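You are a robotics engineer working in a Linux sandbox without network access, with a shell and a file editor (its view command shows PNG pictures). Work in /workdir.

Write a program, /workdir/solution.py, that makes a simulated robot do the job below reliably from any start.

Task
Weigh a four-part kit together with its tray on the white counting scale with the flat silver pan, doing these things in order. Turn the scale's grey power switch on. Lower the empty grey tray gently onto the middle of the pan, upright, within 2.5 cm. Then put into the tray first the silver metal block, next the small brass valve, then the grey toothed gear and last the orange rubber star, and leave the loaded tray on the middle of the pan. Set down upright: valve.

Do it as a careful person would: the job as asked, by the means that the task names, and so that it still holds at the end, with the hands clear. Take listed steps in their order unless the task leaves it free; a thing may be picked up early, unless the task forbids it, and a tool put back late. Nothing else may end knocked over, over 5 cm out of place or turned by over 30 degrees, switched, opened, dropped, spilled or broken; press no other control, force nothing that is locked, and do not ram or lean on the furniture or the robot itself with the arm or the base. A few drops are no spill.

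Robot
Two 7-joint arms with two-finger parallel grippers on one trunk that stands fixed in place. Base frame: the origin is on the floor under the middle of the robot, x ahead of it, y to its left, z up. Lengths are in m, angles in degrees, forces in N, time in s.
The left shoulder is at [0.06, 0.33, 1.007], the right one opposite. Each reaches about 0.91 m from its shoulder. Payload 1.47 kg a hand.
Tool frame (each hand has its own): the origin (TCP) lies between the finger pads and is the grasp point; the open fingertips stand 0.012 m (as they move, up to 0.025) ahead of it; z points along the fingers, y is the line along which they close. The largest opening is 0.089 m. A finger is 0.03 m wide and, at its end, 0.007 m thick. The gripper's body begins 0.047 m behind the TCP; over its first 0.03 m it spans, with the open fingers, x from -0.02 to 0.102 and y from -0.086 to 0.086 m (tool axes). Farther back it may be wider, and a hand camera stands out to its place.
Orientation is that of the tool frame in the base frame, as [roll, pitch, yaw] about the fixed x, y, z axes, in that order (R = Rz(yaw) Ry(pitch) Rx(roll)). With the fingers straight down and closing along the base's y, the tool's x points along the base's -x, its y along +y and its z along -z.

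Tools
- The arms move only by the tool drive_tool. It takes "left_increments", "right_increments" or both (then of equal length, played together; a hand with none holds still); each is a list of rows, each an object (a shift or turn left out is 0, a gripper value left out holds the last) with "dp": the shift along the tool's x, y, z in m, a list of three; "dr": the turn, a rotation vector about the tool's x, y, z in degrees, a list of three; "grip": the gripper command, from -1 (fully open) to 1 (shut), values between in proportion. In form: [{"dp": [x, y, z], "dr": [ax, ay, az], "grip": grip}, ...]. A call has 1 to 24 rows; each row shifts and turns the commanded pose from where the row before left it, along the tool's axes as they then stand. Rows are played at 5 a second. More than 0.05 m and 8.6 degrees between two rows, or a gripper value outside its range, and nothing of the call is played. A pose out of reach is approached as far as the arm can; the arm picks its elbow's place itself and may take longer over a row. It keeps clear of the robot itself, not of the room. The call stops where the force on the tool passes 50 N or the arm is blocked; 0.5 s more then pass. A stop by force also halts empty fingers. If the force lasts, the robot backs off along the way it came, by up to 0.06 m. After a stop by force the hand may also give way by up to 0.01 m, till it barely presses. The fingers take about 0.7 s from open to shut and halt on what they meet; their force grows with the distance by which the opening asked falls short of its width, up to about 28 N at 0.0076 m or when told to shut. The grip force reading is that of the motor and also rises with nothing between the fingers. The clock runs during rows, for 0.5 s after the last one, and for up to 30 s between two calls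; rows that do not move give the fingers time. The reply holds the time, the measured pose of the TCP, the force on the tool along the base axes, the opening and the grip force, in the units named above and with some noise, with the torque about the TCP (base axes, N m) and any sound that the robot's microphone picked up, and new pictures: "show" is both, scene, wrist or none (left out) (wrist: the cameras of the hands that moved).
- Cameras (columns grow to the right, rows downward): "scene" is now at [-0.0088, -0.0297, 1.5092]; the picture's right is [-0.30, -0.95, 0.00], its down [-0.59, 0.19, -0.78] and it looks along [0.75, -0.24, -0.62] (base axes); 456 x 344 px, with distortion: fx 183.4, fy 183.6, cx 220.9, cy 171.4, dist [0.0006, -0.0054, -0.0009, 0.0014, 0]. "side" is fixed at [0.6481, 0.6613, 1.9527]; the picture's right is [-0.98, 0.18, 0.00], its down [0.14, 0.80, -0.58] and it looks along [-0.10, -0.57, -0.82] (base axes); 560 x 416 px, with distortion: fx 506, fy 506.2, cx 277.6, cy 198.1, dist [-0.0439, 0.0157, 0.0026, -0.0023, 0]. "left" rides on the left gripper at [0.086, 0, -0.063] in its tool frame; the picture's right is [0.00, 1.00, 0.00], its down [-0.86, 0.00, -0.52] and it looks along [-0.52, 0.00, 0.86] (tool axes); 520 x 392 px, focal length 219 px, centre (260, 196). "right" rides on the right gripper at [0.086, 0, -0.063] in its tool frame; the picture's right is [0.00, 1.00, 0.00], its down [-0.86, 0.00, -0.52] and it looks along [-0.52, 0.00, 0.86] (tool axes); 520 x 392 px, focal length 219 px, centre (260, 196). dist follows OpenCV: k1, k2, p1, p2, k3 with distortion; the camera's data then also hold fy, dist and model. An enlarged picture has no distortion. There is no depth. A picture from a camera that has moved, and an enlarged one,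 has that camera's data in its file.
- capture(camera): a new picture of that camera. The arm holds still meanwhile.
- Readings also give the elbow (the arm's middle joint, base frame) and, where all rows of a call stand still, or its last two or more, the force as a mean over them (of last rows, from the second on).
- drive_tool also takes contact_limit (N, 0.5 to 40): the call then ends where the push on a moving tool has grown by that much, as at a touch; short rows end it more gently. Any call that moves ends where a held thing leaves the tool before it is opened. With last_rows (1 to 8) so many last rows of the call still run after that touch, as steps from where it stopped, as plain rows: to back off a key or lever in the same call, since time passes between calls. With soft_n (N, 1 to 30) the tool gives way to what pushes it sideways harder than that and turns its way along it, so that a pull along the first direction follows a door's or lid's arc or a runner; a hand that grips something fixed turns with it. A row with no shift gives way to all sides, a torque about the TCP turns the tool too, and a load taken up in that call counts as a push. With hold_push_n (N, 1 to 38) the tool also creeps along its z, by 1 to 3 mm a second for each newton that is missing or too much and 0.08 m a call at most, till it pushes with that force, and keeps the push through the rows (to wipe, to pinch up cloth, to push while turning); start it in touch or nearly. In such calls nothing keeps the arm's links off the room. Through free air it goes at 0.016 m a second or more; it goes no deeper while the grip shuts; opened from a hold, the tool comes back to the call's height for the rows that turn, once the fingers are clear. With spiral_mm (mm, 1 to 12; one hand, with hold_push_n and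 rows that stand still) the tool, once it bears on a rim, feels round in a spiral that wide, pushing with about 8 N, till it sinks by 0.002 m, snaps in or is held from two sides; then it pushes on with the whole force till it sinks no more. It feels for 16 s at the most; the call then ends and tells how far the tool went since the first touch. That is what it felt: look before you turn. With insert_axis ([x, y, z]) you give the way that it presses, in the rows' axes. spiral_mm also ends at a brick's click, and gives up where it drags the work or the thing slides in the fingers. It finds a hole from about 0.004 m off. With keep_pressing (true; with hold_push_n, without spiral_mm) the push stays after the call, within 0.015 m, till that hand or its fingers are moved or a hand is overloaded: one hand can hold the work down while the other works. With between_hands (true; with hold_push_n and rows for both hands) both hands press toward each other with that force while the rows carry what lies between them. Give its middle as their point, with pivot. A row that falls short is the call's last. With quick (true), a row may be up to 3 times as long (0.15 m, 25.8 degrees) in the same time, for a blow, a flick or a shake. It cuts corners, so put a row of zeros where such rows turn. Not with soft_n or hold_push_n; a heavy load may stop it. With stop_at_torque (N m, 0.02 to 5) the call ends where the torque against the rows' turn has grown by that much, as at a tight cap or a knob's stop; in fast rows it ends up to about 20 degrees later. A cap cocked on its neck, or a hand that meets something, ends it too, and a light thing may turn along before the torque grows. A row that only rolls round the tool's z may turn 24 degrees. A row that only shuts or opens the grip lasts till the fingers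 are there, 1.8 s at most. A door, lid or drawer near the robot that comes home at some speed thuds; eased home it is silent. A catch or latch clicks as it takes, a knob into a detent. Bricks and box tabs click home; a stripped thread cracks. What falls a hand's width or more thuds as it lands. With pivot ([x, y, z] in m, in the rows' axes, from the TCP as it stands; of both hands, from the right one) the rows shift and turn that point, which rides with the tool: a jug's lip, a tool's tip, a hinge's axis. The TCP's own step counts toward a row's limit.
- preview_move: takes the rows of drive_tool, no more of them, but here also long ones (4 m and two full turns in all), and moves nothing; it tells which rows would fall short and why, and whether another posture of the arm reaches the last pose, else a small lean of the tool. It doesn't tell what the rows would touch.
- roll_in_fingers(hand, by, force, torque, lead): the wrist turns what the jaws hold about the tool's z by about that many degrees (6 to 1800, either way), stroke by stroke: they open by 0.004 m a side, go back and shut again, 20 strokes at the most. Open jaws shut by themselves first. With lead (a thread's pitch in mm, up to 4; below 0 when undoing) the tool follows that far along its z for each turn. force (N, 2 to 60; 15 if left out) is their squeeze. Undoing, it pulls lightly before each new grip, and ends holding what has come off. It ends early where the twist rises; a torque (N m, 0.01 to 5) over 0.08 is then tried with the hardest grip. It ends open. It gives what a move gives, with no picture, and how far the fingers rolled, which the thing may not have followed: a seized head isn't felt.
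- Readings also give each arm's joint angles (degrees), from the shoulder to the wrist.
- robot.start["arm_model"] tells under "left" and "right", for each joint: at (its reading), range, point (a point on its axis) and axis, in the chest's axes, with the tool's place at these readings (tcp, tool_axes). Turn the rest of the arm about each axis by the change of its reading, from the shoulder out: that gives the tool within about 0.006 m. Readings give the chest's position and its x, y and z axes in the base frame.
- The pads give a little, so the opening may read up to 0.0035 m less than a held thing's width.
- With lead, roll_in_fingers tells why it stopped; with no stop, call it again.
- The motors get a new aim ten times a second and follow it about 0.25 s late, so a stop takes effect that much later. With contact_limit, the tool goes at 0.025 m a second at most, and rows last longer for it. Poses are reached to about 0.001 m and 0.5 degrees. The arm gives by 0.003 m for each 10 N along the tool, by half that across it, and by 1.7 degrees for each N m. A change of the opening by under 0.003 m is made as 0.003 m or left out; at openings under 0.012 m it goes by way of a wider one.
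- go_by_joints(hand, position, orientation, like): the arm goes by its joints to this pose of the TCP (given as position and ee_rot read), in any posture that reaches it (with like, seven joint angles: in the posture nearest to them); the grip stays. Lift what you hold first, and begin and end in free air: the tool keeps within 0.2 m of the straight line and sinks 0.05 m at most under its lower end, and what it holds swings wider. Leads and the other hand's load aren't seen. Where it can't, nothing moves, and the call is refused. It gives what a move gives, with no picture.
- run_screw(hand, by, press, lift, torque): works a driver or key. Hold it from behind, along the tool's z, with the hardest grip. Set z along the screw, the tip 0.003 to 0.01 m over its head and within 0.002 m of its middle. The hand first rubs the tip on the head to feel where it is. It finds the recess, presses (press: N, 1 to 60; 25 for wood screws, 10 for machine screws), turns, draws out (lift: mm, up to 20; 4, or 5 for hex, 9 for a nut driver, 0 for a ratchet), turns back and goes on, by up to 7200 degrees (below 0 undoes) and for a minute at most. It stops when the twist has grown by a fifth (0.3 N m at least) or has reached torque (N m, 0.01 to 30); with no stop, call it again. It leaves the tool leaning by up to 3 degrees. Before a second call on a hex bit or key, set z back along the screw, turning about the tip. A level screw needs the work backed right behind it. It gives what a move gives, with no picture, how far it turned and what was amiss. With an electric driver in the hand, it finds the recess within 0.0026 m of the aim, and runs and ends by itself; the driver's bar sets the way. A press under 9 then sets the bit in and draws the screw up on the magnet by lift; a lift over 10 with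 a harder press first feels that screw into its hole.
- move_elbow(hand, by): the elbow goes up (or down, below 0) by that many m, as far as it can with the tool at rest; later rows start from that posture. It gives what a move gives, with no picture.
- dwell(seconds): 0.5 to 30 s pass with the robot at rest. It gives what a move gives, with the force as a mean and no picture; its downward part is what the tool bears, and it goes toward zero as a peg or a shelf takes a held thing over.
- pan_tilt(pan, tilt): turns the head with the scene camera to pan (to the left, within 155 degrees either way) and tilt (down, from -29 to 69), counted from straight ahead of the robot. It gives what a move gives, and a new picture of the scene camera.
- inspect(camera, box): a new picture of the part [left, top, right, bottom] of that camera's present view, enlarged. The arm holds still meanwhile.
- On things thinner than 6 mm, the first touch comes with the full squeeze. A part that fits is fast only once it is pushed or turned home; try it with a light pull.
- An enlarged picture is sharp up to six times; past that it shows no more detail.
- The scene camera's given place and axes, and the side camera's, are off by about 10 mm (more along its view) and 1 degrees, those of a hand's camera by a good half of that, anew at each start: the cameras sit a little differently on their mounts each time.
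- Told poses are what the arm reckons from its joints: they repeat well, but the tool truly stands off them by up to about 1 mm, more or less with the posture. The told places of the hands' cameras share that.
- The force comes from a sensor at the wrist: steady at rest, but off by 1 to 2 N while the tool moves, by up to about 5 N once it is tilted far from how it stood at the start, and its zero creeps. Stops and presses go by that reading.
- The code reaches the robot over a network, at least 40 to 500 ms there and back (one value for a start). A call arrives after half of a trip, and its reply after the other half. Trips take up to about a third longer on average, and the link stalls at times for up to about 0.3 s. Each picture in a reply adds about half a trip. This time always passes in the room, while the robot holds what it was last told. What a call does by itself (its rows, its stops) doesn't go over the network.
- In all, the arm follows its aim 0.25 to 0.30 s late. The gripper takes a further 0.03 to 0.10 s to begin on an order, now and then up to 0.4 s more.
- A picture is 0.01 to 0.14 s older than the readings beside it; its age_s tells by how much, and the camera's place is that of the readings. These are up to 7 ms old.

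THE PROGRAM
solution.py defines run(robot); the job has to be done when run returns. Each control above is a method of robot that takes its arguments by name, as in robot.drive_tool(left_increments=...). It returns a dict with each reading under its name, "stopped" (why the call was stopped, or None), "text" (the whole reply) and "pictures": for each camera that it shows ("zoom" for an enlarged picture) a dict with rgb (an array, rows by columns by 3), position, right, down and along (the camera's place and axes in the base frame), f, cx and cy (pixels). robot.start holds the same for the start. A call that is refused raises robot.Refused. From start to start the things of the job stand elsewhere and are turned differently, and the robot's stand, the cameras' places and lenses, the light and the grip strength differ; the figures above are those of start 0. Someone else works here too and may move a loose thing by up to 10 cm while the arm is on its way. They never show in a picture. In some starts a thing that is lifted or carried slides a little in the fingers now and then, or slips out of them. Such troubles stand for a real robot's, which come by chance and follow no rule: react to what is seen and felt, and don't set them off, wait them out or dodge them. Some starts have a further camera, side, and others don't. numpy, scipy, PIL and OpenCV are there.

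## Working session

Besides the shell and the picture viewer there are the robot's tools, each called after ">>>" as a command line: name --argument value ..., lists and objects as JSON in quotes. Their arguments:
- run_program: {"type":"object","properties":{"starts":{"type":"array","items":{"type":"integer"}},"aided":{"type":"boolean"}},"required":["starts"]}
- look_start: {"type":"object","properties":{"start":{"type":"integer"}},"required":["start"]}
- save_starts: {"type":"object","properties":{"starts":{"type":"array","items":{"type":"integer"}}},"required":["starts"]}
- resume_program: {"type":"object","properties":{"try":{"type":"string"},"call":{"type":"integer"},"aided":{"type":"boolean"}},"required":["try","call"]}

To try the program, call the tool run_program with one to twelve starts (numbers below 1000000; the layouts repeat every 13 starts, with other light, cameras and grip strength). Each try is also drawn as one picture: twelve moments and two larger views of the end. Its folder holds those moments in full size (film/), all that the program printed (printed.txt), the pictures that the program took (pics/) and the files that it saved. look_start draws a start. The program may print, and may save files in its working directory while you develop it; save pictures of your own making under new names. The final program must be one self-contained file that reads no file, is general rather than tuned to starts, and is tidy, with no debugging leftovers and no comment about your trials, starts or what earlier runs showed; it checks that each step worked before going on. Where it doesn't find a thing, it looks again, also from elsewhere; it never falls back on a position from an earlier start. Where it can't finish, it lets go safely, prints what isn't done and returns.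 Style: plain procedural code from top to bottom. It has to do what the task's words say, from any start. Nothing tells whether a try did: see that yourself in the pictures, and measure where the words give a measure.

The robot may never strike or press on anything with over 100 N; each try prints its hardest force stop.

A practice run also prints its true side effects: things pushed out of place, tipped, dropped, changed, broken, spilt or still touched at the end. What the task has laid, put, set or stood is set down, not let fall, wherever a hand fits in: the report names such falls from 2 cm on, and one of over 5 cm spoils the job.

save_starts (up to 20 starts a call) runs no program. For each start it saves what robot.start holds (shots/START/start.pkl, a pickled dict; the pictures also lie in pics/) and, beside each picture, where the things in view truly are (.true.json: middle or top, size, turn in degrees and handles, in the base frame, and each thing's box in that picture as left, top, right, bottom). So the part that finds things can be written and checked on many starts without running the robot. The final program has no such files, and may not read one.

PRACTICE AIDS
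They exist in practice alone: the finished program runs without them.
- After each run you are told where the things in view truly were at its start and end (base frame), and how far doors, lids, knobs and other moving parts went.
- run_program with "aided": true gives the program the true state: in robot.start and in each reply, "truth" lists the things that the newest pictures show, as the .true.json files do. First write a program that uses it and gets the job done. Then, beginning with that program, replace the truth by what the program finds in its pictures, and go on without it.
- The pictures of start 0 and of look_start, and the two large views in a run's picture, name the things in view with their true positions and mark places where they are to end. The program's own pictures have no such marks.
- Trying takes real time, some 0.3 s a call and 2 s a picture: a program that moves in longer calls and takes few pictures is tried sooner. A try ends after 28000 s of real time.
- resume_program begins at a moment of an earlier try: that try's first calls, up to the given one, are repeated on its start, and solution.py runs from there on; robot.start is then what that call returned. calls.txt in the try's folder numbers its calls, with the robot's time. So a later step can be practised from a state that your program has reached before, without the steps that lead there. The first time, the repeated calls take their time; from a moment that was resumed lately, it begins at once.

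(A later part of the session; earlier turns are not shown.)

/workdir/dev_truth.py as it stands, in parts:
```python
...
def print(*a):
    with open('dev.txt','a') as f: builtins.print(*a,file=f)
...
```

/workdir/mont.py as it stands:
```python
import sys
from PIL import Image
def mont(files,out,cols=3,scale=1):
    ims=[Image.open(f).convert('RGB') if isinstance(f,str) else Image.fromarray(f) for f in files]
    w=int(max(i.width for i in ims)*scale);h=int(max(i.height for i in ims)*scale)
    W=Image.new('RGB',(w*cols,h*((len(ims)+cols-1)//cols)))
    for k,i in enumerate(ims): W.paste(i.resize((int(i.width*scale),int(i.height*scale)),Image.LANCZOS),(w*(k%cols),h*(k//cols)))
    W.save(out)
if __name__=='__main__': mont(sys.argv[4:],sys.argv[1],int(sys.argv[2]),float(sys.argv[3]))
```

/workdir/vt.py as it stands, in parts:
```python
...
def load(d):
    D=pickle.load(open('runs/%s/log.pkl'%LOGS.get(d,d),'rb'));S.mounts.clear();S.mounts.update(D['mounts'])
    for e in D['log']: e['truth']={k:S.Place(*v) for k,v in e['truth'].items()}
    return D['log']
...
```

```bash
cd /workdir && cat src/4_find.py src/5_task.py
```

```text
# ---------------------------------------------------------------- finding things

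Sighting = namedtuple("Sighting", "score place")


def edge_field(view, corner, step, size):
    """The edges of a picture redrawn on a level plane, as their doubled direction with a length
    of about 1 on any clear edge, be it faint or strong."""
    image, seen = flattened(view, corner, (step, 0, 0), (0, step, 0), size)
    if not seen.any():
        return None
    image = cv2.GaussianBlur(np.sqrt(image.astype(np.float32) + 10), (0, 0), 0.7)
    dx, dy = cv2.Scharr(image, -1, 1, 0) / 32, cv2.Scharr(image, -1, 0, 1) / 32
    power = (dx * dx + dy * dy).sum(2)
    level = cv2.dilate(power, np.ones((3, 3))) + 3 * np.median(power[seen]) + 0.001
    return np.dstack([(dx * dx - dy * dy).sum(2), 2 * (dx * dy).sum(2)]) * (seen / level)[..., None]


def outline_points(corners, step):
    """Points along an outline, with its doubled normal direction and the length that each stands for."""
    rows = []
    for a, b in zip(corners, np.roll(corners, -1, 0)):
        count = int(np.linalg.norm(b - a) / step * 2) + 1
        rows += [(*(a + (b - a) * (k + 0.5) / count), np.radians(2 * heading(b - a) + 180),
                  np.linalg.norm(b - a) / count) for k in range(count)]
    return np.array(rows)


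def stencil(points, yaw, step, half):
    """The edge field that an outline with this yaw would give."""
    pixels = points[:, :2] @ turn("z", yaw)[:2, :2].T / step + half
    angle = points[:, 2] + np.radians(2 * yaw)
    value = np.column_stack([np.cos(angle), np.sin(angle)]) * points[:, 3:] / points[:, 3].sum()
    image = np.zeros((2 * half + 1, 2 * half + 1, 2), np.float32)
    for corner in ((0, 0), (0, 1), (1, 0), (1, 1)):
        cell = pixels.astype(int) + corner
        np.add.at(image, (cell[:, 1], cell[:, 0]), value * (1 - abs(pixels - cell)).prod(1, keepdims=True))
    return image


def radius_of(shape):
    return max(np.linalg.norm(corners, axis=1).max() for _, corners in SHAPES[shape]["outlines"])


def match(shape, views, middle, reach, step, yaws):
    """How well the shape's outlines fit the pictures for each yaw and each place on a level grid
    round `middle`, as [yaw, y, x], from the views that show it best."""
    outlines = [(height, outline_points(corners, step)) for height, corners in SHAPES[shape]["outlines"]]
    half, cells = int(radius_of(shape) / step) + 2, int(reach / step)
    corner, size = middle - (half + cells) * step * np.array([1, 1, 0]), (2 * (half + cells) + 1,) * 2
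    fields = [[edge_field(view, corner + height * UP, step, size) for height, _ in outlines] for view in views]
    fields = [field for field in fields if all(plane is not None for plane in field)]
    lengths = np.sqrt([points[:, 3].sum() for _, points in outlines])
    scores = np.zeros((len(yaws), 2 * cells + 1, 2 * cells + 1), np.float32)
    for k, yaw in enumerate(yaws if fields else []):
        stencils = [stencil(points, yaw, step, half) * float(length / lengths.sum())
                    for (_, points), length in zip(outlines, lengths)]
        fits = [sum(cv2.matchTemplate(plane, image, cv2.TM_CCORR) for plane, image in zip(field, stencils))
                for field in fields]
        scores[k] = np.sort(fits, 0)[-min(3, (len(views) + 1) // 2):].mean(0)
    return scores


def best_fit(shape, views, middle, reach, step, yaws):
    """The best place on the grid, taken as the middle of its peak."""
    scores = match(shape, views, middle, reach, step, yaws)
    peak = np.array(np.unravel_index(scores.argmax(), scores.shape))
    cells = np.argwhere(scores >= scores.max() - 0.1 * abs(scores.max()))
    cells = cells[(abs(cells - peak) <= 3).all(1)]
    k, y, x = np.average(cells, 0, scores[tuple(cells.T)] - 0.9 * scores.max() + 1e-6)
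    at = middle + step * np.array([x - int(reach / step), y - int(reach / step), 0])
    return Sighting(scores.max(), Place(shape, at, np.interp(k, range(len(yaws)), yaws)))


def sight(shape, views, middle, reach, step=None):
    """Searches for a shape that stands as high as `middle`, first coarsely and then finely."""
    radius, repeat = radius_of(shape), SHAPES[shape]["repeat"]
    step = step or 0.001 + radius / 80
    swing = np.degrees(1.5 * step / radius)
    rough = best_fit(shape, views, middle, reach, step, np.arange(0, repeat or 1, swing))
    yaws = rough.place.yaw + (swing * np.linspace(-1, 1, 9) if repeat else np.zeros(1))
    fine = best_fit(shape, views, rough.place.at, 3 * step, step / 2, yaws)
    return Sighting(rough.score, fine.place)


def locate(name, views, around=None, reach=0.13):
    pass


# ---------------------------------------------------------------- looking over the bench

# Views in the scale's frame: hand, target on the bench, the camera's place, the tool's yaw.
SURVEY = [("right", (0.0, -0.3), (-0.03, -0.3, 0.38), 0),
          ("right", (-0.08, -0.22), (-0.17, -0.28, 0.36), -80),
          ("right", (-0.12, 0.0), (-0.27, -0.05, 0.3), 0),
          ("right", (-0.08, 0.18), (-0.16, 0.12, 0.34), 100),
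          ("right", (0.0, 0.28), (-0.02, 0.24, 0.35), 20),
          ("left", (-0.16, 0.58), (-0.25, 0.56, 0.33), 0),
          ("left", (-0.12, 0.4), (-0.2, 0.38, 0.33), 80),
          ("left", (0.03, 0.32), (0.06, 0.3, 0.33), 0),
          ("left", (-0.04, 0.28), (-0.08, 0.24, 0.33), -100),
          ("left", (-0.13, 0.15), (-0.25, 0.17, 0.3), 0)]


def survey(robot):
    views = [as_view(picture, camera) for camera, picture in robot.start["pictures"].items()]
    find_machines(robot, views)
    for hand, target, eye, yaw in SURVEY:
        scale = world["scale"]
        views.append(look_at(robot, hand, on(scale, (*target, 0)), on(scale, eye), scale.yaw + yaw))
    views = [view for view in views if view and view["camera"] in HANDS]
    calibrate(views)
    for name in ("scale", "tester"):
        if not locate(name, views, world[name].at, 0.04):
            raise Trouble("the %s is not seen clearly" % name)
    for name in ("silencer", "tray") + KIT:
        locate(name, views)


def close_views(robot, target, count):
    """Views of a place from several sides, by the nearer hand."""
    hand = min(HANDS, key=lambda h: np.linalg.norm(target - SHOULDER[h]))
    outward = heading(target - SHOULDER[hand])
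    views = [look_at(robot, hand, target, target + turn("z", outward) @ eye, outward + yaw)
             for eye, yaw in [((0, 0, 0.29), 0), ((-0.1, 0.08, 0.29), 40), ((-0.1, -0.08, 0.29), -40)][:count]]
    return [view for view in views if view]


def search(robot, name):
    """Looks for a thing where it was last, and then all over the bench."""
    scale = world["scale"]
    targets = [world.pop(name).at] if name in world else []
    targets += [on(scale, spot) for spot in ((-0.05, 0.3, 0), (0, 0, PAN), (-0.19, 0, 0), (0, -0.3, 0),
                                             (-0.18, 0.6, 0), (0.2, 0.3, 0))]
    for target in targets:
        if locate(name, close_views(robot, target, 3), target, 0.3):
            return
    raise Trouble("the %s was not found" % name)


# ---------------------------------------------------------------- planning a pick and a put

Plan = namedtuple("Plan", "cost hand grip opening pick put goal")
LET_GO = 0.01       # how much wider the fingers open to let go

# How the tool may stand to a thing: its lean, and how far off their middle the pads take it.
STANCES = ([(lean, 0) for lean in range(-24, 49, 8)]
           + [(lean, -0.008) for lean in (16, 24, 32, 40)] + [(-16, 0.008), (-24, 0.008)])


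def hold_offset(grip, lean, setback=0.0):
    """From the foot of what is gripped to the TCP, for a tool with yaw 0: the pads reach down as
    far as they may, and the part of them that bears is centred on the thing."""
    pad = lattice(np.linspace(-0.015, 0.015, 16), [0], fingertip(grip.width) - np.linspace(0, 0.03, 16))
    pad = pad @ tool_axes(0, lean).T
    height = grip.low - pad[:, 2].min()
    return np.array([setback - pad[pad[:, 2] + height <= grip.high, 0].mean(), 0, height])


def hold_poses(feet, yaws, grip, grip_yaws, lean, setback):
    """Tool poses that hold things with these feet and yaws."""
    at = feet + turn("z", yaws) @ (*grip.offset, 0)
    at = at + turn("z", yaws + grip_yaws) @ hold_offset(grip, lean, setback)
    return at, tool_axes(yaws + grip_yaws, lean)


def skin_points(shape):
    """Points all over the underside of a thing, in its own frame."""
    points = []
    for x, y, half_x, half_y, radius, _ in SHAPES[shape]["solids"]:
        rings = [circle(radius, x, y)[::2], circle(radius / 2, x, y)[::4]]
        points += rings if radius else [lattice(np.linspace(x - half_x, x + half_x, 4),
                                                np.linspace(y - half_y, y + half_y, 4), [0])[:, :2]]
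    return np.pad(np.vstack(points), ((0, 0), (0, 1)))


def crowding(gap, roomy=0.014):
    """The cost of passing something closely; no pass at all under 2 mm."""
    return np.where(gap < 0.002, np.inf, 14 * (1 - gap / roomy).clip(0) ** 2)


def strain(hand, at, axes):
    """The cost of poses near the end of the arm's reach or of its last joint."""
    lifted = at + 0.075 * UP
    cost = ((stretch(hand, lifted, axes) - 0.6).clip(0) / 0.02) ** 2 + (twist(hand, at, axes) / 110) ** 4
    return np.where(in_reach(hand, at, axes) & in_reach(hand, lifted, axes), cost, np.inf)


def best_poses(hand, at, axes, cost, points, places, count):
    """The cheapest few of these poses as (cost, index), with their crowding added."""
    cost = cost + strain(hand, at, axes)
    rated = []
    for batch in np.array_split(np.argsort(cost), len(cost) // 300 + 1):
        batch = batch[np.isfinite(cost[batch])]
        if not len(batch) or (len(rated) == count and cost[batch[0]] > rated[-1][0]):
            break
        total = cost[batch] + crowding(clearance(hand, at[batch], axes[batch], points, places))
        rated = sorted(rated + [pair for pair in zip(total, batch) if np.isfinite(pair[0])])[:count]
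    return rated


def plans_for(name, hand, spots):
    """Ways for this hand to take the thing and set it down at one of the spots, which are given as
    arrays of feet, yaws and costs."""
    thing = world[name]
    feet, yaws, spot_costs = spots
    by_pick, by_put = others(name, thing.at[2]), others(name, feet[0, 2])
    skin = feet[:, None] + skin_points(thing.shape) @ turn("z", -yaws)
    spot_costs = spot_costs + crowding(distance_to(skin, by_put).min(1))
    plans = []
    for grip, (lean, setback) in itertools.product(SHAPES[thing.shape]["grips"], STANCES):
        pick_at, pick_axes = hold_poses(thing.at, thing.yaw, grip, np.array(grip.yaws), lean, setback)
        swing = abs(wrap(twist(hand, pick_at, pick_axes) - twist(hand, *pose(hand)))) / 200
        picks = []
        for room in (0.012, 0.006):
            opening = min(grip.width + 2 * room, WIDEST)
            tightness = 0.04 / (opening - grip.width)
            picks += [(cost + tightness, k, opening) for cost, k in
                      best_poses(hand, pick_at, pick_axes, swing, hand_points(opening), by_pick, 2)]
        if not picks:
            continue
        put_at, put_axes = hold_poses(feet, yaws, grip, grip.yaws[0], lean, setback)
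        puts = best_poses(hand, put_at, put_axes, spot_costs, hand_points(grip.width + LET_GO), by_put, 2)
        for (pick_cost, i, opening), (put_cost, j) in itertools.product(sorted(picks)[:2], puts):
            goal = Place(thing.shape, feet[j], yaws[j] + grip.yaws[0] - grip.yaws[i])
            plans.append(Plan(pick_cost + put_cost + (lean / 20) ** 2 + 600 * abs(setback), hand, grip, opening,
                              (pick_at[i], pick_axes[i]), (put_at[j], put_axes[j]), goal))
    return plans


def carrying_way(name, plan, start):
    """The way from `start` to just above where the plan sets the thing down."""
    at, axes = plan.pick
    load = (on(world[name], skin_points(world[name].shape)) - at) @ axes
    points = np.vstack([hand_points(plan.grip.width), load])
    return route(plan.hand, start, (plan.put[0] + 0.03 * UP, plan.put[1]), points, others(name))


def hover_pose(name, plan):
    """Where the hand stops for a last look, clear of whatever may have been moved under it."""
    return climb(plan.hand, plan.pick, plan.pick[0][2] + (0.15 if name == "tray" else 0.075))[-1]


def choose_plan(robot, name, spots):
    """The cheapest plan that an arm can follow, and the way to its start."""
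    plans = sorted((plan for hand in HANDS for plan in plans_for(name, hand, spots)), key=lambda p: p.cost)
    for count in (12, 60):
        for plan in plans[:count]:
            hover = hover_pose(name, plan)
            way = [hover] if is_near(plan.hand, hover) else way_to(plan.hand, hover)
            carry = way and carrying_way(name, plan, plan.pick)
            if carry:
                make_way_for(robot, plan.hand)
                if playable(robot, plan.hand, way + [plan.pick] + carry + [plan.put]):
                    return plan, way
        for hand in HANDS:
            park(robot, hand)
    return None, None


def is_near(hand, goal):
    at, axes = pose(hand)
    return np.linalg.norm(at - goal[0]) < 0.012 and Rotation.from_matrix(axes.T @ goal[1]).magnitude() < 0.25


def spot_grid(frame, height, xs, ys, yaws, wish, spread):
    """Feet, yaws and costs of a grid of spots in a thing's frame; the cost grows away from `wish`."""
    grid = lattice(xs, ys, yaws)
    cost = (np.linalg.norm(grid[:, :2] - wish, axis=1) / spread) ** 2
    return on(frame, grid * (1, 1, 0) + height * UP), frame.yaw + grid[:, 2], cost


def pan_spots():
    """The middle of the pan, by preference with the tray's long side along the pan's."""
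    feet, yaws, _ = spot_grid(world["scale"], PAN, [0], [0], range(0, 360, 90), (0, 0), 1)
    return feet, yaws, np.array([20, 0, 20, 0])


def tray_spots(name):
    tray = world["tray"]
    wish = (turn("z", world["scale"].yaw - tray.yaw) @ (*TRAY_SPOTS[name], 0))[:2]
    return spot_grid(tray, TRAY_FLOOR, np.linspace(-0.068, 0.068, 35), np.linspace(-0.052, 0.052, 27),
                     range(0, 360, 15), wish, 0.012)


def bench_spots():
    """Open bench beside the scale, well away from its switch."""
    return spot_grid(world["scale"], 0, np.linspace(-0.18, 0.06, 13), np.linspace(0.27, 0.39, 7),
                     range(0, 360, 30), (-0.1, 0.31), 0.06)


# ---------------------------------------------------------------- picking and putting

def holds(hand, grip):
    return now[hand + "_finger_force"] > 5 and 0.6 * grip.width < opening_of(hand) < grip.width + 0.01


def withdraw(robot, hand, opening):
    """Lets go and lifts the hand straight up."""
    set_fingers(robot, hand, opening)
    at, axes = pose(hand)
    drive(robot, hand, [(at + 0.045 * UP, axes)], 0.015)
    drive(robot, hand, straightened(climb(hand, pose(hand))))


def approach(robot, name, spots):
    """Brings a hand over the thing, following it if it has been moved. Returns the plan or None."""
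    for _ in range(5):
        if name not in world:
            search(robot, name)
        plan, way = choose_plan(robot, name, spots)
        if plan is None:
            return None
        set_fingers(robot, plan.hand, plan.opening)
        drive(robot, plan.hand, way)
        before, views = world[name], [photograph(robot, plan.hand)]
        if not locate(name, views, before.at):
            search(robot, name)
            continue
        disturbed = [other for other in list(world) if other != name and has_moved(other, views)]
        moved, repeat = world[name].at - before.at, SHAPES[before.shape]["repeat"] or 360
        turned = (world[name].yaw - before.yaw + repeat / 2) % repeat - repeat / 2
        if len(plan.grip.yaws) == len(ANY_YAW):
            turned = 0
        if np.linalg.norm(moved) < 0.004 and abs(turned) < 5 and world[name].shape == before.shape and not disturbed:
            spin, (at, axes) = turn("z", turned), plan.pick
            return plan._replace(pick=(world[name].at + spin @ (at - before.at), spin @ axes))
    raise Trouble("the %s does not stay in one place" % name)


def pick_up(robot, plan):
    hand, (at, axes) = plan.hand, plan.pick
    drive(robot, hand, [(np.r_[at[:2], min(pose(hand)[0][2], at[2] + 0.075)], axes)], 0.02)
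    drive(robot, hand, [plan.pick], 0.005, contact_limit=5)
    photograph(robot, hand)
    if pose(hand)[0][2] < at[2] + 0.004:
        set_fingers(robot, hand, 0)
        if holds(hand, plan.grip):
            return True
    withdraw(robot, hand, plan.opening)
    return False


def set_down(robot, plan):
    """Lowers what is held until it is felt to stand, and lets go."""
    hand, (at, axes) = plan.hand, plan.put
    for limit in (3, 6):
        if holds(hand, plan.grip) and pose(hand)[0][2] > at[2] + 0.003:
            drive(robot, hand, [(at - 0.006 * UP, axes)], 0.002, contact_limit=limit)
    withdraw(robot, hand, opening_of(hand) + LET_GO if holds(hand, plan.grip) else plan.grip.width)


def transfer(robot, name, spots):
    """One try at taking a thing to one of the spots. False if no hand has a way to do it."""
    plan = approach(robot, name, spots)
    if plan is None:
        return False
    hand = plan.hand
    if not pick_up(robot, plan):
        print("missed the", name)
        return True
    way = carrying_way(name, plan, (pose(hand)[0] + 0.01 * UP, pose(hand)[1]))
    shift(robot, hand, 0.01 * UP, 0.005)
    stopped = drive(robot, hand, way, 0.025, 6.0) if holds(hand, plan.grip) else "slipped"
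    if not holds(hand, plan.grip):
        print("the", name, "slipped out of the fingers")
        world[name] = world[name]._replace(at=np.r_[pose(hand)[0][:2], BENCH])
        withdraw(robot, hand, plan.grip.width)
        search(robot, name)
        return True
    photograph(robot, hand)
    set_down(robot, plan)
    world[name] = plan.goal
    set_fingers(robot, hand, WIDEST)
    view = look_at(robot, hand, plan.goal.at, plan.goal.at + 0.25 * UP, heading(plan.goal.at - SHOULDER[hand]))
    if not (view and locate(name, [view], plan.goal.at)):
        search(robot, name)
    return True


# ---------------------------------------------------------------- the steps of the job

def switch_pose(angle, yaw, lean, back=0.0):
    """The tool on the switch's blade, which is gripped like a part that stands on the panel."""
    scale = world["scale"]
    panel = turn("z", scale.yaw) @ turn("x", angle) @ turn("y", -90)
    offset = turn("z", yaw) @ hold_offset(BLADE, lean) + back * UP
    return on(scale, SWITCH) + panel @ offset, panel @ tool_axes(yaw, lean)


def switch_plans():
    """Ways to turn the switch as (cost, hand, yaw, lean), the cheapest first."""
    plans, points = [], hand_points(SWITCH_OPENING)
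    for hand, (rank, (yaw, lean)) in itertools.product(HANDS, enumerate(SWITCH_STANCES)):
        poses = [switch_pose(angle, yaw, lean, back) for angle in range(OFF, ON + 1, 10) for back in (0, 0.025)]
        at, axes = map(np.array, zip(*poses))
        gap = clearance(hand, at, axes, points, others("scale")).min()
        cost = rank + crowding(gap - 0.003, 0.02) + (abs(twist(hand, at, axes)).max() / 150) ** 4
        if np.isfinite(cost):
            plans.append((cost, hand, yaw, lean))
    return sorted(plans)


SWITCH_OPENING = 0.028
SWITCH_STANCES = ((180, 60), (180, 67), (180, 50), (0, -41), (0, -33), (0, -25))


def display_is_lit(robot, hand):
    """Looks at the front panel for the red digits of the display."""
    scale = world["scale"]
    view = look_at(robot, hand, on(scale, (-0.14, 0.04, 0.05)), on(scale, (-0.28, 0.05, 0.22)), scale.yaw)
    if view is None:
        return False
    axes = 0.001 * turn("z", scale.yaw)
    image, seen = flattened(view, on(scale, (-0.142, 0.045, 0.092)), -axes[:, 1], -axes[:, 2], (105, 26))
    red, green = image[seen].astype(float).T[:2]
    return (red > 1.5 * green + 50).sum() > 15


def switch_on(robot):
    for _ in range(4):
        if not switch_plans():
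            nearest = min((name for name in KIT if name in world),
                          key=lambda name: np.linalg.norm(world[name].at - on(world["scale"], SWITCH)))
            transfer(robot, nearest, bench_spots())
            continue
        for _, hand, yaw, lean in switch_plans():
            make_way_for(robot, hand)
            ready = [switch_pose(angle, yaw, lean, 0.025) for angle in (ON, ON / 2, 0, OFF / 2, OFF)]
            way = way_to(hand, ready[2])
            arc = [switch_pose(angle, yaw, lean) for angle in range(OFF, ON + 6, 5)]
            if way and playable(robot, hand, way + ready[3:] + arc[::3] + ready[:3]):
                break
        else:
            raise Trouble("the switch is out of reach")
        set_fingers(robot, hand, SWITCH_OPENING)
        drive(robot, hand, way + ready[3:])
        drive(robot, hand, arc[:1], 0.005, contact_limit=5)
        set_fingers(robot, hand, 0)
        if holds(hand, BLADE):
            drive(robot, hand, arc[1:-3])
            drive(robot, hand, arc[-3:], swing=1.5, stop_at_torque=0.3)
        set_fingers(robot, hand, SWITCH_OPENING)
        shift(robot, hand, ready[0][0] - switch_pose(ON, yaw, lean)[0], 0.01)
        drive(robot, hand, ready[1:3])
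        withdraw(robot, hand, SWITCH_OPENING)
        set_fingers(robot, hand, WIDEST)
        if display_is_lit(robot, hand):
            return
    raise Trouble("the scale did not come on")


def is_placed(name):
    if name not in world or "tray" not in world:
        return False
    place = world[name]
    if name == "tray":
        return np.linalg.norm(place.at - on(world["scale"], PAN * UP)) < 0.012
    inside = abs(within(world["tray"], place.at)) < (0.09, 0.07, 0.01)
    return inside.all() and place.shape != "fallen valve"


def put_in_place(robot, name):
    for _ in range(6):
        if not transfer(robot, name, pan_spots() if name == "tray" else tray_spots(name)):
            if name == "tray" or not transfer(robot, name, bench_spots()):
                raise Trouble("no hand can take the " + name)
        if is_placed(name):
            return
    raise Trouble("the %s could not be put in its place" % name)


def run(robot):
    now.update(robot.start)
    world.clear()
    mounts.clear()
    try:
        survey(robot)
        switch_on(robot)
        for name in ("tray",) + KIT:
            put_in_place(robot, name)
        print("done")
    except Trouble as trouble:
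        print("not done:", trouble)
    for hand in HANDS:
        park(robot, hand)
```

```bash
cd /workdir && cat dev_truth.py vt.py t1.py sim.py; ls; ls runs
```

```text
# ---- dev only
import pickle,time
TRUE={};LOG=[];CALL=0
import builtins
def print(*a):
    with open('dev.txt','a') as f: builtins.print(*a,file=f)
NAMES={'valve block':'block','poppet valve':'valve','hardened pump gear':'gear','coupling spider':'star','counting tray':'tray'}
def eat(r):
    for t in r.get('truth') or []:
        n=NAMES.get(t['name'])
        if n and 'centre' in t:
            p=Place(n,np.array(t['centre'][:2]+[t['foot_top_z'][0]]),t['yaw']+{'tray':90,'star':9}.get(n,0))
            if n in TRUE and (np.linalg.norm(TRUE[n].at-p.at)>.003 or t['tilt']>3): print('   truth',now.get('clock'),n,p.at,t['yaw'],'tilt',t['tilt'])
            TRUE[n]=p
        if t['name']=='scale pan' and 'top' in t:
            s=TRUE['scale']=Place('scale',np.array(t['top'][:2]+[.8]),t['yaw']+90)
            TRUE['tester']=Place('tester',on(s,(.04,.66,0)),s.yaw); TRUE['silencer']=Place('silencer',on(s,(.16,.32,0)),s.yaw+90)
_ask=ask
def ask(robot,control,**a):
    r=_ask(robot,control,**a)
    if r['pictures']: eat(r)
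    global CALL;CALL+=1
    if control=='drive_tool' or control=='go_by_joints':
        h=a.get('hand') or('left' if 'left_increments' in a else 'right')
        with open('joints.txt','a') as f: builtins.print(r['clock'],h[0],np.round(r[h+'_position'],3),np.round(r[h+'_ee_rot']).astype(int),np.round(r[h+'_joint angles']).astype(int),np.round(r[h+'_elbow'],2),r[h+'_opening'],r[h+'_ft_force'],file=f)
    heard=[l for l in r['text'].split('\n') if l.startswith('heard')]
    if r['stopped'] or heard:
        h='left' if 'left_increments' in a else 'right'
        print('   stop',r['clock'],h,str(r['stopped']).split('hand):')[-1][:30],heard,r[h+'_position'],r[h+'_ft_force'],r[h+'_opening'])
    return r
_as_view=as_view
def as_view(p,c):
    v=_as_view(p,c);LOG.append(dict(view=v,clock=now['clock'],truth={k:tuple(x) for k,x in TRUE.items()},raw=now.get('truth'),tool=pose(c) if c in HANDS else None,opening=now.get(c+'_opening')));return v
def find_machines(robot,views):
    for n in('scale','tester'):world[n]=TRUE[n]
def locate(name,views,around=None,reach=.13):
    if name in TRUE: world[name]=TRUE[name];return True
def has_moved(name,views):
    m=np.linalg.norm(world[name].at-TRUE[name].at)>.005;world[name]=TRUE[name];return m
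_choose=choose_plan
def choose_plan(robot,name,sf):
    t=time.time();p,w=_choose(robot,name,sf)
    if p: print(now['clock'],name,p.hand,'cost %.1f open %.3f lean %.0f'%(p.cost,p.opening,np.degrees(np.arcsin(p.pick[1][2,0]))),'twist %.0f %.0f'%(twist(p.hand,*p.pick),twist(p.hand,*p.put)),within(world['scale'],p.goal.at).round(3),'%.1fs'%(time.time()-t))
    else: print(name,'no plan')
    return p,w
_pick=pick_up
def pick_up(robot,plan):
    r=_pick(robot,plan);print('   grip',r,opening_of(plan.hand),now[plan.hand+'_finger_force']);return r
_run=run
def run(robot):
    now.update(robot.start);eat(robot.start)
    try:_run(robot)
    finally:
        print({k:(v*[1000,1000,1000,57.3,57.3,57.3]).round(1).tolist() for k,v in mounts.items()})
        pickle.dump(dict(log=LOG,mounts=mounts),open('log.pkl','wb'))
def playable(robot, hand, poses):
    rows = rows_through(pose(hand), poses, 2.0, 100.0)
    try: t=robot.preview_move(**{hand + "_increments": rows})["text"]
    except robot.Refused as e: print('   refused',len(rows),e);return False
    if "fall short" in t: print('   short',hand,len(rows),t[:160].replace('\n',' '))
    return "fall short" not in t

_set=set_down
def set_down(robot,plan):
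    n=plan.goal.shape;hand=plan.hand
    print('   in hand: slid',(1000*(TRUE[n].at-plan.goal.at-pose(hand)[0]+plan.put[0])).round(0),'put z %.4f'%plan.put[0][2])
    _set(robot,plan)
# offline vision tests on logs
import pickle,sys,time,numpy as np,glob
import solution as S
LOGS={0:'008_start0',1:'009_start1',2:'009_start2',3:'009_start3',5:'009_start5',**{k:'013_start%d'%k for k in(4,6,7,8,9,10,11,12)}}
def load(d):
    D=pickle.load(open('runs/%s/log.pkl'%LOGS.get(d,d),'rb'));S.mounts.clear();S.mounts.update(D['mounts'])
    for e in D['log']: e['truth']={k:S.Place(*v) for k,v in e['truth'].items()}
    return D['log']
def survey_views(L):
    out=[e for e in L if e['clock']>0]
    n=next((i for i in range(1,len(out)) if i>=10 or(i>=7 and out[i]['clock']-out[i-1]['clock']>14 and out[i-1]['view']['camera']=='left')),len(out))
    return out[:n],out[n:]
def err(p,t):
    rep=S.SHAPES[p.shape]['repeat'] or 360
    return '%5.1f %5.1f %4.0f'%(*(1000*(p.at-t.at))[:2],(p.yaw-t.yaw+rep/2)%rep-rep/2 if rep<360 else 0)
from vt import *
import cv2
from mont import mont
from ov import grid
L=load(6);sv,rest=survey_views(L)
ims=[(e['view']['rgb']*(.4+.6*e['view']['mask'][...,None])).astype('u1') for e in sv]+[e['view']['rgb'] for e in L if e['view']['camera']=='scene']
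mont(ims,'v/m.png',4,.62)
def avg(h,ru,rv,res=.0007):
    acc=0;cnt=0
    for s in range(13):
        L=load(s);sv,rest=survey_views(L);sc=sv[-1]['truth']['scale'];R=S.turn('z',sc.yaw)
        for e in sv+rest:
            im,seen=S.flattened(e['view'],S.on(sc,(ru[0],rv[0],h)),R[:,1]*res,R[:,0]*res,(int((rv[1]-rv[0])/res),int((ru[1]-ru[0])/res)))
            g=cv2.GaussianBlur(np.sqrt(im.astype('f4')+10),(0,0),1);p=(cv2.Scharr(g,-1,1,0)**2+cv2.Scharr(g,-1,0,1)**2).sum(2)/1024
            acc=acc+seen*p**.5;cnt=cnt+seen
    a=acc/np.maximum(cnt,5);return grid(cv2.cvtColor((a/np.percentile(a,99.7)*255).clip(0,255).astype('u1'),cv2.COLOR_GRAY2RGB),rv,ru,res,.04)
mont([avg(h,(-.16,.22),(.42,.9)) for h in(.003,.112)],'v/m2.png',2,1)
# offline check of the planner on the saved layouts (no robot)
import sys,pickle,time,numpy as np
import solution as S
from truth import things
SIL={7:(.11,.25)}
def setup(s):
    st=pickle.load(open(f'shots/{s}/start.pkl','rb'));S.now.update(st);S.TRUE.clear();S.eat({'truth':list(things(s).values())});S.world.clear();S.world.update(S.TRUE)
    if s in SIL: S.world['silencer']=S.world['silencer']._replace(at=S.on(S.world['scale'],(*SIL[s],0)))
def lean(p):return np.degrees(np.arcsin(p.pick[1][2,0]))
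def gaps(n,p):
    a=S.clearance(p.hand,*p.pick,S.hand_points(p.opening),S.others(n,S.world[n].at[2]))
    o=S.others(n,p.goal.at[2])
    b=S.clearance(p.hand,*p.put,S.hand_points(p.grip.width+S.LET_GO),o)
    c=S.distance_to(S.on(p.goal,S.skin_points(p.goal.shape)),o).min()
    return '%.0f/%.0f/%.0f'%(min(a,.099)*1e3,min(b,.099)*1e3,min(c,.099)*1e3)
def best(n,f):
    P=sorted([p for h in S.HANDS for p in S.plans_for(n,h,f)],key=lambda p:p.cost)
    return P[0] if P else None
def play(verbose=True):
    out=[]
    sp=S.switch_plans();out.append('sw '+(' '.join('%.1f/%s/%d/%d'%(c,h[0],y,l) for c,h,y,l in sp[:1]) or 'NONE'))
    for n in('tray',)+S.KIT:
        p=best(n,S.pan_spots() if n=='tray' else S.tray_spots(n))
        if not p: out.append(n+' NONE'+(' relay' if best(n,S.bench_spots()) else ''));S.world.pop(n);continue
        out.append('%s %s c%.0f l%.0f %s'%(n[0].upper(),p.hand[0],p.cost,lean(p),gaps(n,p))+('' if S.carrying_way(n,p,p.pick) else ' NOWAY'));S.world[n]=p.goal
    return ' | '.join(out)
if __name__=='__main__':
    S.print=lambda *a:None
    for s in map(int,sys.argv[1:]) if sys.argv[1:] else range(13):
        setup(s);t=time.time();print(s,play(),'%.1fs'%(time.time()-t))
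build.sh
cal.py
cal0.pkl
dev_truth.py
ex1.py
ex2.py
ex3.py
ex4.py
ex5.py
ex6.py
lay.py
lib0.py
mont.py
ov.py
pics
runs
shots
sim.py
simdraw.py
solution.py
src
start0
t1.py
truth.py
v
vt.py
wire.py
x0.pkl
003_start0
004_start0
005_start0
006_start0
007_start0
008_start0
009_start1
009_start2
009_start3
009_start4
009_start5
009_start7
010_start4
010_start7
011_start4
012_start7
013_start10
013_start11
013_start12
013_start4
013_start6
013_start7
013_start8
013_start9
```

```bash
cd /workdir && cat mont.py ov.py truth.py lay.py; ls shots | tr '\n' ' '; ls shots/0 shots/0/pics; python3 -c "
import json;print(json.dumps(json.load(open('shots/0/pics/000_side.true.json')))[:3000])"; cat runs/013_start7/dev.txt; cat runs/013_start7/printed.txt; ls runs/013_start7
```

```text
import sys
from PIL import Image
def mont(files,out,cols=3,scale=1):
    ims=[Image.open(f).convert('RGB') if isinstance(f,str) else Image.fromarray(f) for f in files]
    w=int(max(i.width for i in ims)*scale);h=int(max(i.height for i in ims)*scale)
    W=Image.new('RGB',(w*cols,h*((len(ims)+cols-1)//cols)))
    for k,i in enumerate(ims): W.paste(i.resize((int(i.width*scale),int(i.height*scale)),Image.LANCZOS),(w*(k%cols),h*(k//cols)))
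    W.save(out)
if __name__=='__main__': mont(sys.argv[4:],sys.argv[1],int(sys.argv[2]),float(sys.argv[3]))
import numpy as np,cv2,pickle
def proj(p,X):
    d=np.asarray(X,float)-p['position']
    z=d@p['along']
    return np.stack([p['cx']+p['f']*(d@p['right'])/z,p['cy']+p['f']*(d@p['down'])/z],-1)
def ortho(p,o,a,b,ra,rb,res=0.0005):
    A,B=np.meshgrid(np.arange(*ra,res),np.arange(*rb,res))
    X=np.asarray(o)+A[...,None]*np.asarray(a)+B[...,None]*np.asarray(b)
    uv=proj(p,X).astype(np.float32)
    return cv2.remap(p['rgb'],uv[...,0],uv[...,1],cv2.INTER_LINEAR)
def grid(im,ra,rb,res,step=0.02,col=(255,255,0)):
    im=np.ascontiguousarray(im);o=im.copy()
    for k in range(int(np.ceil(ra[0]/step)),int(ra[1]/step)+1):
        x=int(round((k*step-ra[0])/res));cv2.line(o,(x,0),(x,im.shape[0]),col,1)
    for k in range(int(np.ceil(rb[0]/step)),int(rb[1]/step)+1):
        y=int(round((k*step-rb[0])/res));cv2.line(o,(0,y),(im.shape[1],y),col,1)
    im=cv2.addWeighted(im,.7,o,.3,0)
    for k in range(int(np.ceil(ra[0]/step)),int(ra[1]/step)+1):
        x=int(round((k*step-ra[0])/res));cv2.putText(im,'%d'%round(k*step*1000),(x-10,10),0,.33,(255,0,255),1)
    for k in range(int(np.ceil(rb[0]/step)),int(rb[1]/step)+1):
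        y=int(round((k*step-rb[0])/res));cv2.putText(im,'%d'%round(k*step*1000),(0,y+3),0,.33,(255,0,255),1)
    return im
import json,glob,pickle,sys
def things(s):
    d={}
    for f in sorted(glob.glob(f'shots/{s}/pics/*.true.json')):
        for t in json.load(open(f))['things']:
            k=t['name']+(' top' if 'top' in t else '')
            d.setdefault(k,t)
    return d
if __name__=='__main__':
  for s in map(int,sys.argv[1:]):
    st=pickle.load(open(f'shots/{s}/start.pkl','rb'))
    print('==',s,st['left_position'],st['left_ee_rot'],st['right_position'],st['right_ee_rot'],st['head pan, tilt'],st['chest position'],list(st['pictures']))
    for k,t in sorted(things(s).items()):
        print('  ',k,{a:b for a,b in t.items() if a not in('name','box','moves','now','tilt')})
from truth import *
import numpy as np,os
for s in sorted(map(int,os.listdir('shots')),key=lambda s:(s%13,s)):
    d=things(s); st=pickle.load(open(f'shots/{s}/start.pkl','rb'))
    p=d['scale pan top']; a=np.radians(p['yaw']+90); R=np.array([[np.cos(a),-np.sin(a)],[np.sin(a),np.cos(a)]]); o=np.array(p['top'][:2])
    f=lambda c:'(%.3f %.3f)'%tuple(R.T@(np.array(c[:2])-o))
    out=f"{s%13:2d} {s:6d} pan{p['top']} {p['yaw']+90:.0f} "
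    for k,n in (('counting tray','T'),('valve block','B'),('poppet valve','V'),('hardened pump gear','G'),('coupling spider','S')):
        out+= n+(f(d[k]['centre'])+'%4.0f '%(d[k]['yaw']-p['yaw']-90) if k in d else ' none ')
    print(out,'side' in st['pictures'],[round(st['pictures'][c]['f']) for c in ('left','right','scene')])
0 1 10 1000 1001 11 12 13 14 15 16 17 18 19 2 20 21 22 23 24 25 3 4 5 54321 6 7 777777 8 9 shots/0:
pics
start.pkl

shots/0/pics:
000_left.json
000_left.png
000_left.true.json
000_right.json
000_right.png
000_right.true.json
000_scene.json
000_scene.png
000_scene.true.json
000_side.json
000_side.png
000_side.true.json
{"time_s": 0.0, "things": [{"name": "counting scale power switch", "centre": [0.526, 0.003, 0.843], "handles": [[0.518, 0.003, 0.843]], "moves": "turns", "axis": [1.0, 0.0, 0.0], "pivot": [0.538, 0.003, 0.843], "now": 0.0, "shut_open": [0.0, 90.0], "box": [269, 234, 280, 247]}, {"name": "counting tray", "centre": [0.533, -0.415, 0.82], "size": [0.16, 0.2, 0.04], "yaw": -90.0, "tilt": 0, "foot_top_z": [0.8, 0.84], "box": [209, 100, 283, 153]}, {"name": "scale pan", "top": [0.68, -0.1, 0.926], "size": [0.24, 0.2], "yaw": -90.0}, {"name": "valve block", "centre": [0.722, 0.265, 0.822], "size": [0.07, 0.05, 0.045], "yaw": 153.0, "tilt": 0, "foot_top_z": [0.8, 0.845], "box": [187, 340, 226, 375]}, {"name": "counting tray", "top": [0.533, -0.415, 0.804], "size": [0.144, 0.184], "yaw": -90.0}, {"name": "poppet valve", "centre": [0.749, 0.143, 0.82], "size": [0.033, 0.038, 0.04], "yaw": -168.0, "tilt": 0, "foot_top_z": [0.8, 0.84], "box": [182, 301, 198, 319]}, {"name": "hardened pump gear", "centre": [0.621, 0.274, 0.809], "size": [0.059, 0.058, 0.018], "yaw": 180.0, "tilt": 0, "foot_top_z": [0.8, 0.818], "box": [239, 342, 266, 370]}, {"name":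 "coupling spider", "centre": [0.517, 0.237, 0.807], "size": [0.042, 0.041, 0.014], "yaw": 91.0, "tilt": 0, "foot_top_z": [0.8, 0.814], "box": [284, 323, 303, 342]}, {"name": "counting scale tare button", "centre": [0.529, -0.095, 0.84], "handles": [[0.524, -0.095, 0.84]], "moves": "slides", "axis": [1.0, 0.0, 0.0], "now": -0.0, "shut_open": [0.0, 0.004]}, {"name": "counting scale sample button", "centre": [0.529, -0.155, 0.84], "handles": [[0.524, -0.155, 0.84]], "moves": "slides", "axis": [1.0, 0.0, 0.0], "now": -0.0, "shut_open": [0.0, 0.004]}, {"name": "scale pan", "centre": [0.68, -0.1, 0.921], "moves": "slides", "axis": [0.0, 0.0, -1.0], "now": -0.0, "shut_open": [0.0, 0.005], "box": [153, 149, 261, 255]}]}
   short right 6 right hand would fall short: row 5, 6 (row 5: the arm would meet the robot's body; short by 0.028 m and 15.0 degrees; no clear posture reaches the last pose fro
   short right 6 right hand would fall short: row 5, 6 (row 5: the arm would meet the robot's body; short by 0.028 m and 17.0 degrees; no clear posture reaches the last pose fro
   short right 6 right hand would fall short: row 5, 6 (row 5: the arm would meet the robot's body; short by 0.021 m and 10.0 degrees; no clear posture reaches the last pose fro
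   short right 6 right hand would fall short: row 5, 6 (row 5: the arm would meet the robot's body; short by 0.033 m and 21.0 degrees; no clear posture reaches the last pose fro
   short right 6 right hand would fall short: row 5, 6 (row 5: the arm would meet the robot's body; short by 0.028 m and 16.0 degrees; no clear posture reaches the last pose fro
   short right 6 right hand would fall short: row 5, 6 (row 5: the arm would meet the robot's body; short by 0.027 m and 16.0 degrees; no clear posture reaches the last pose fro
   short right 6 right hand would fall short: row 5, 6 (row 5: the arm would meet the robot's body; short by 0.049 m and 23.0 degrees; no clear posture reaches the last pose fro
   short right 6 right hand would fall short: row 5, 6 (row 5: the arm would meet the robot's body; short by 0.052 m and 27.0 degrees; no clear posture reaches the last pose fro
   short right 6 right hand would fall short: row 5, 6 (row 5: the arm would meet the robot's body; short by 0.053 m and 31.0 degrees; no clear posture reaches the last pose fro
   short right 6 right hand would fall short: row 5, 6 (row 5: the arm would meet the robot's body; short by 0.049 m and 28.0 degrees; no clear posture reaches the last pose fro
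   short right 6 right hand would fall short: row 6 (row 6: the arm would meet the robot's body; short by 0.026 m and 0.0 degrees; no clear posture reaches the last pose from he
   short right 6 right hand would fall short: row 5, 6 (row 5: the arm would meet the robot's body; short by 0.003 m and 2.0 degrees; no clear posture reaches the last pose from
   short right 18 right hand would fall short: row 14, 15, 16, 17, 18 (row 14: joint 4, 7 at its end (1 is at the shoulder); short by 0.002 m and 12.0 degrees; another posture of
   short right 18 right hand would fall short: row 14, 15, 16, 17, 18 (row 14: the arm would meet the robot's body; short by 0.001 m and 14.0 degrees; another posture of the arm 
   short left 18 left hand would fall short: row 14, 15, 16, 17, 18 (row 14: the arm would meet the other arm; short by 0.0 m and 4.0 degrees; another posture of the arm reaches
   short left 18 left hand would fall short: row 14, 15, 16, 17, 18 (row 14: the arm would meet the other arm; short by 0.002 m and 16.0 degrees; another posture of the arm reac
   short right 18 right hand would fall short: row 14, 15, 16, 17, 18 (row 14: joint 4, 7 at its end (1 is at the shoulder); short by 0.001 m and 4.0 degrees; another posture of 
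   short left 18 left hand would fall short: row 14, 15, 16, 17, 18 (row 14: the arm would meet the other arm; short by 0.001 m and 9.0 degrees; another posture of the arm reach
   short left 18 left hand would fall short: row 15, 16, 17, 18 (row 15: the arm would meet the other arm; short by 0.002 m and 14.0 degrees; another posture of the arm reaches 
   short right 18 right hand would fall short: row 15, 16, 17, 18 (row 15: the arm would meet the robot's body; short by 0.002 m and 14.0 degrees; another posture of the arm reac
not done: the switch is out of reach
{'left': [-0.2, -2.4, -11.9, -0.0, -0.6, -0.3], 'right': [5.9, -8.2, 0.1, -0.4, 0.1, 0.7]}
calls.txt
dev.txt
film
film.png
joints.txt
log.pkl
pics
printed.txt
solution.py
```

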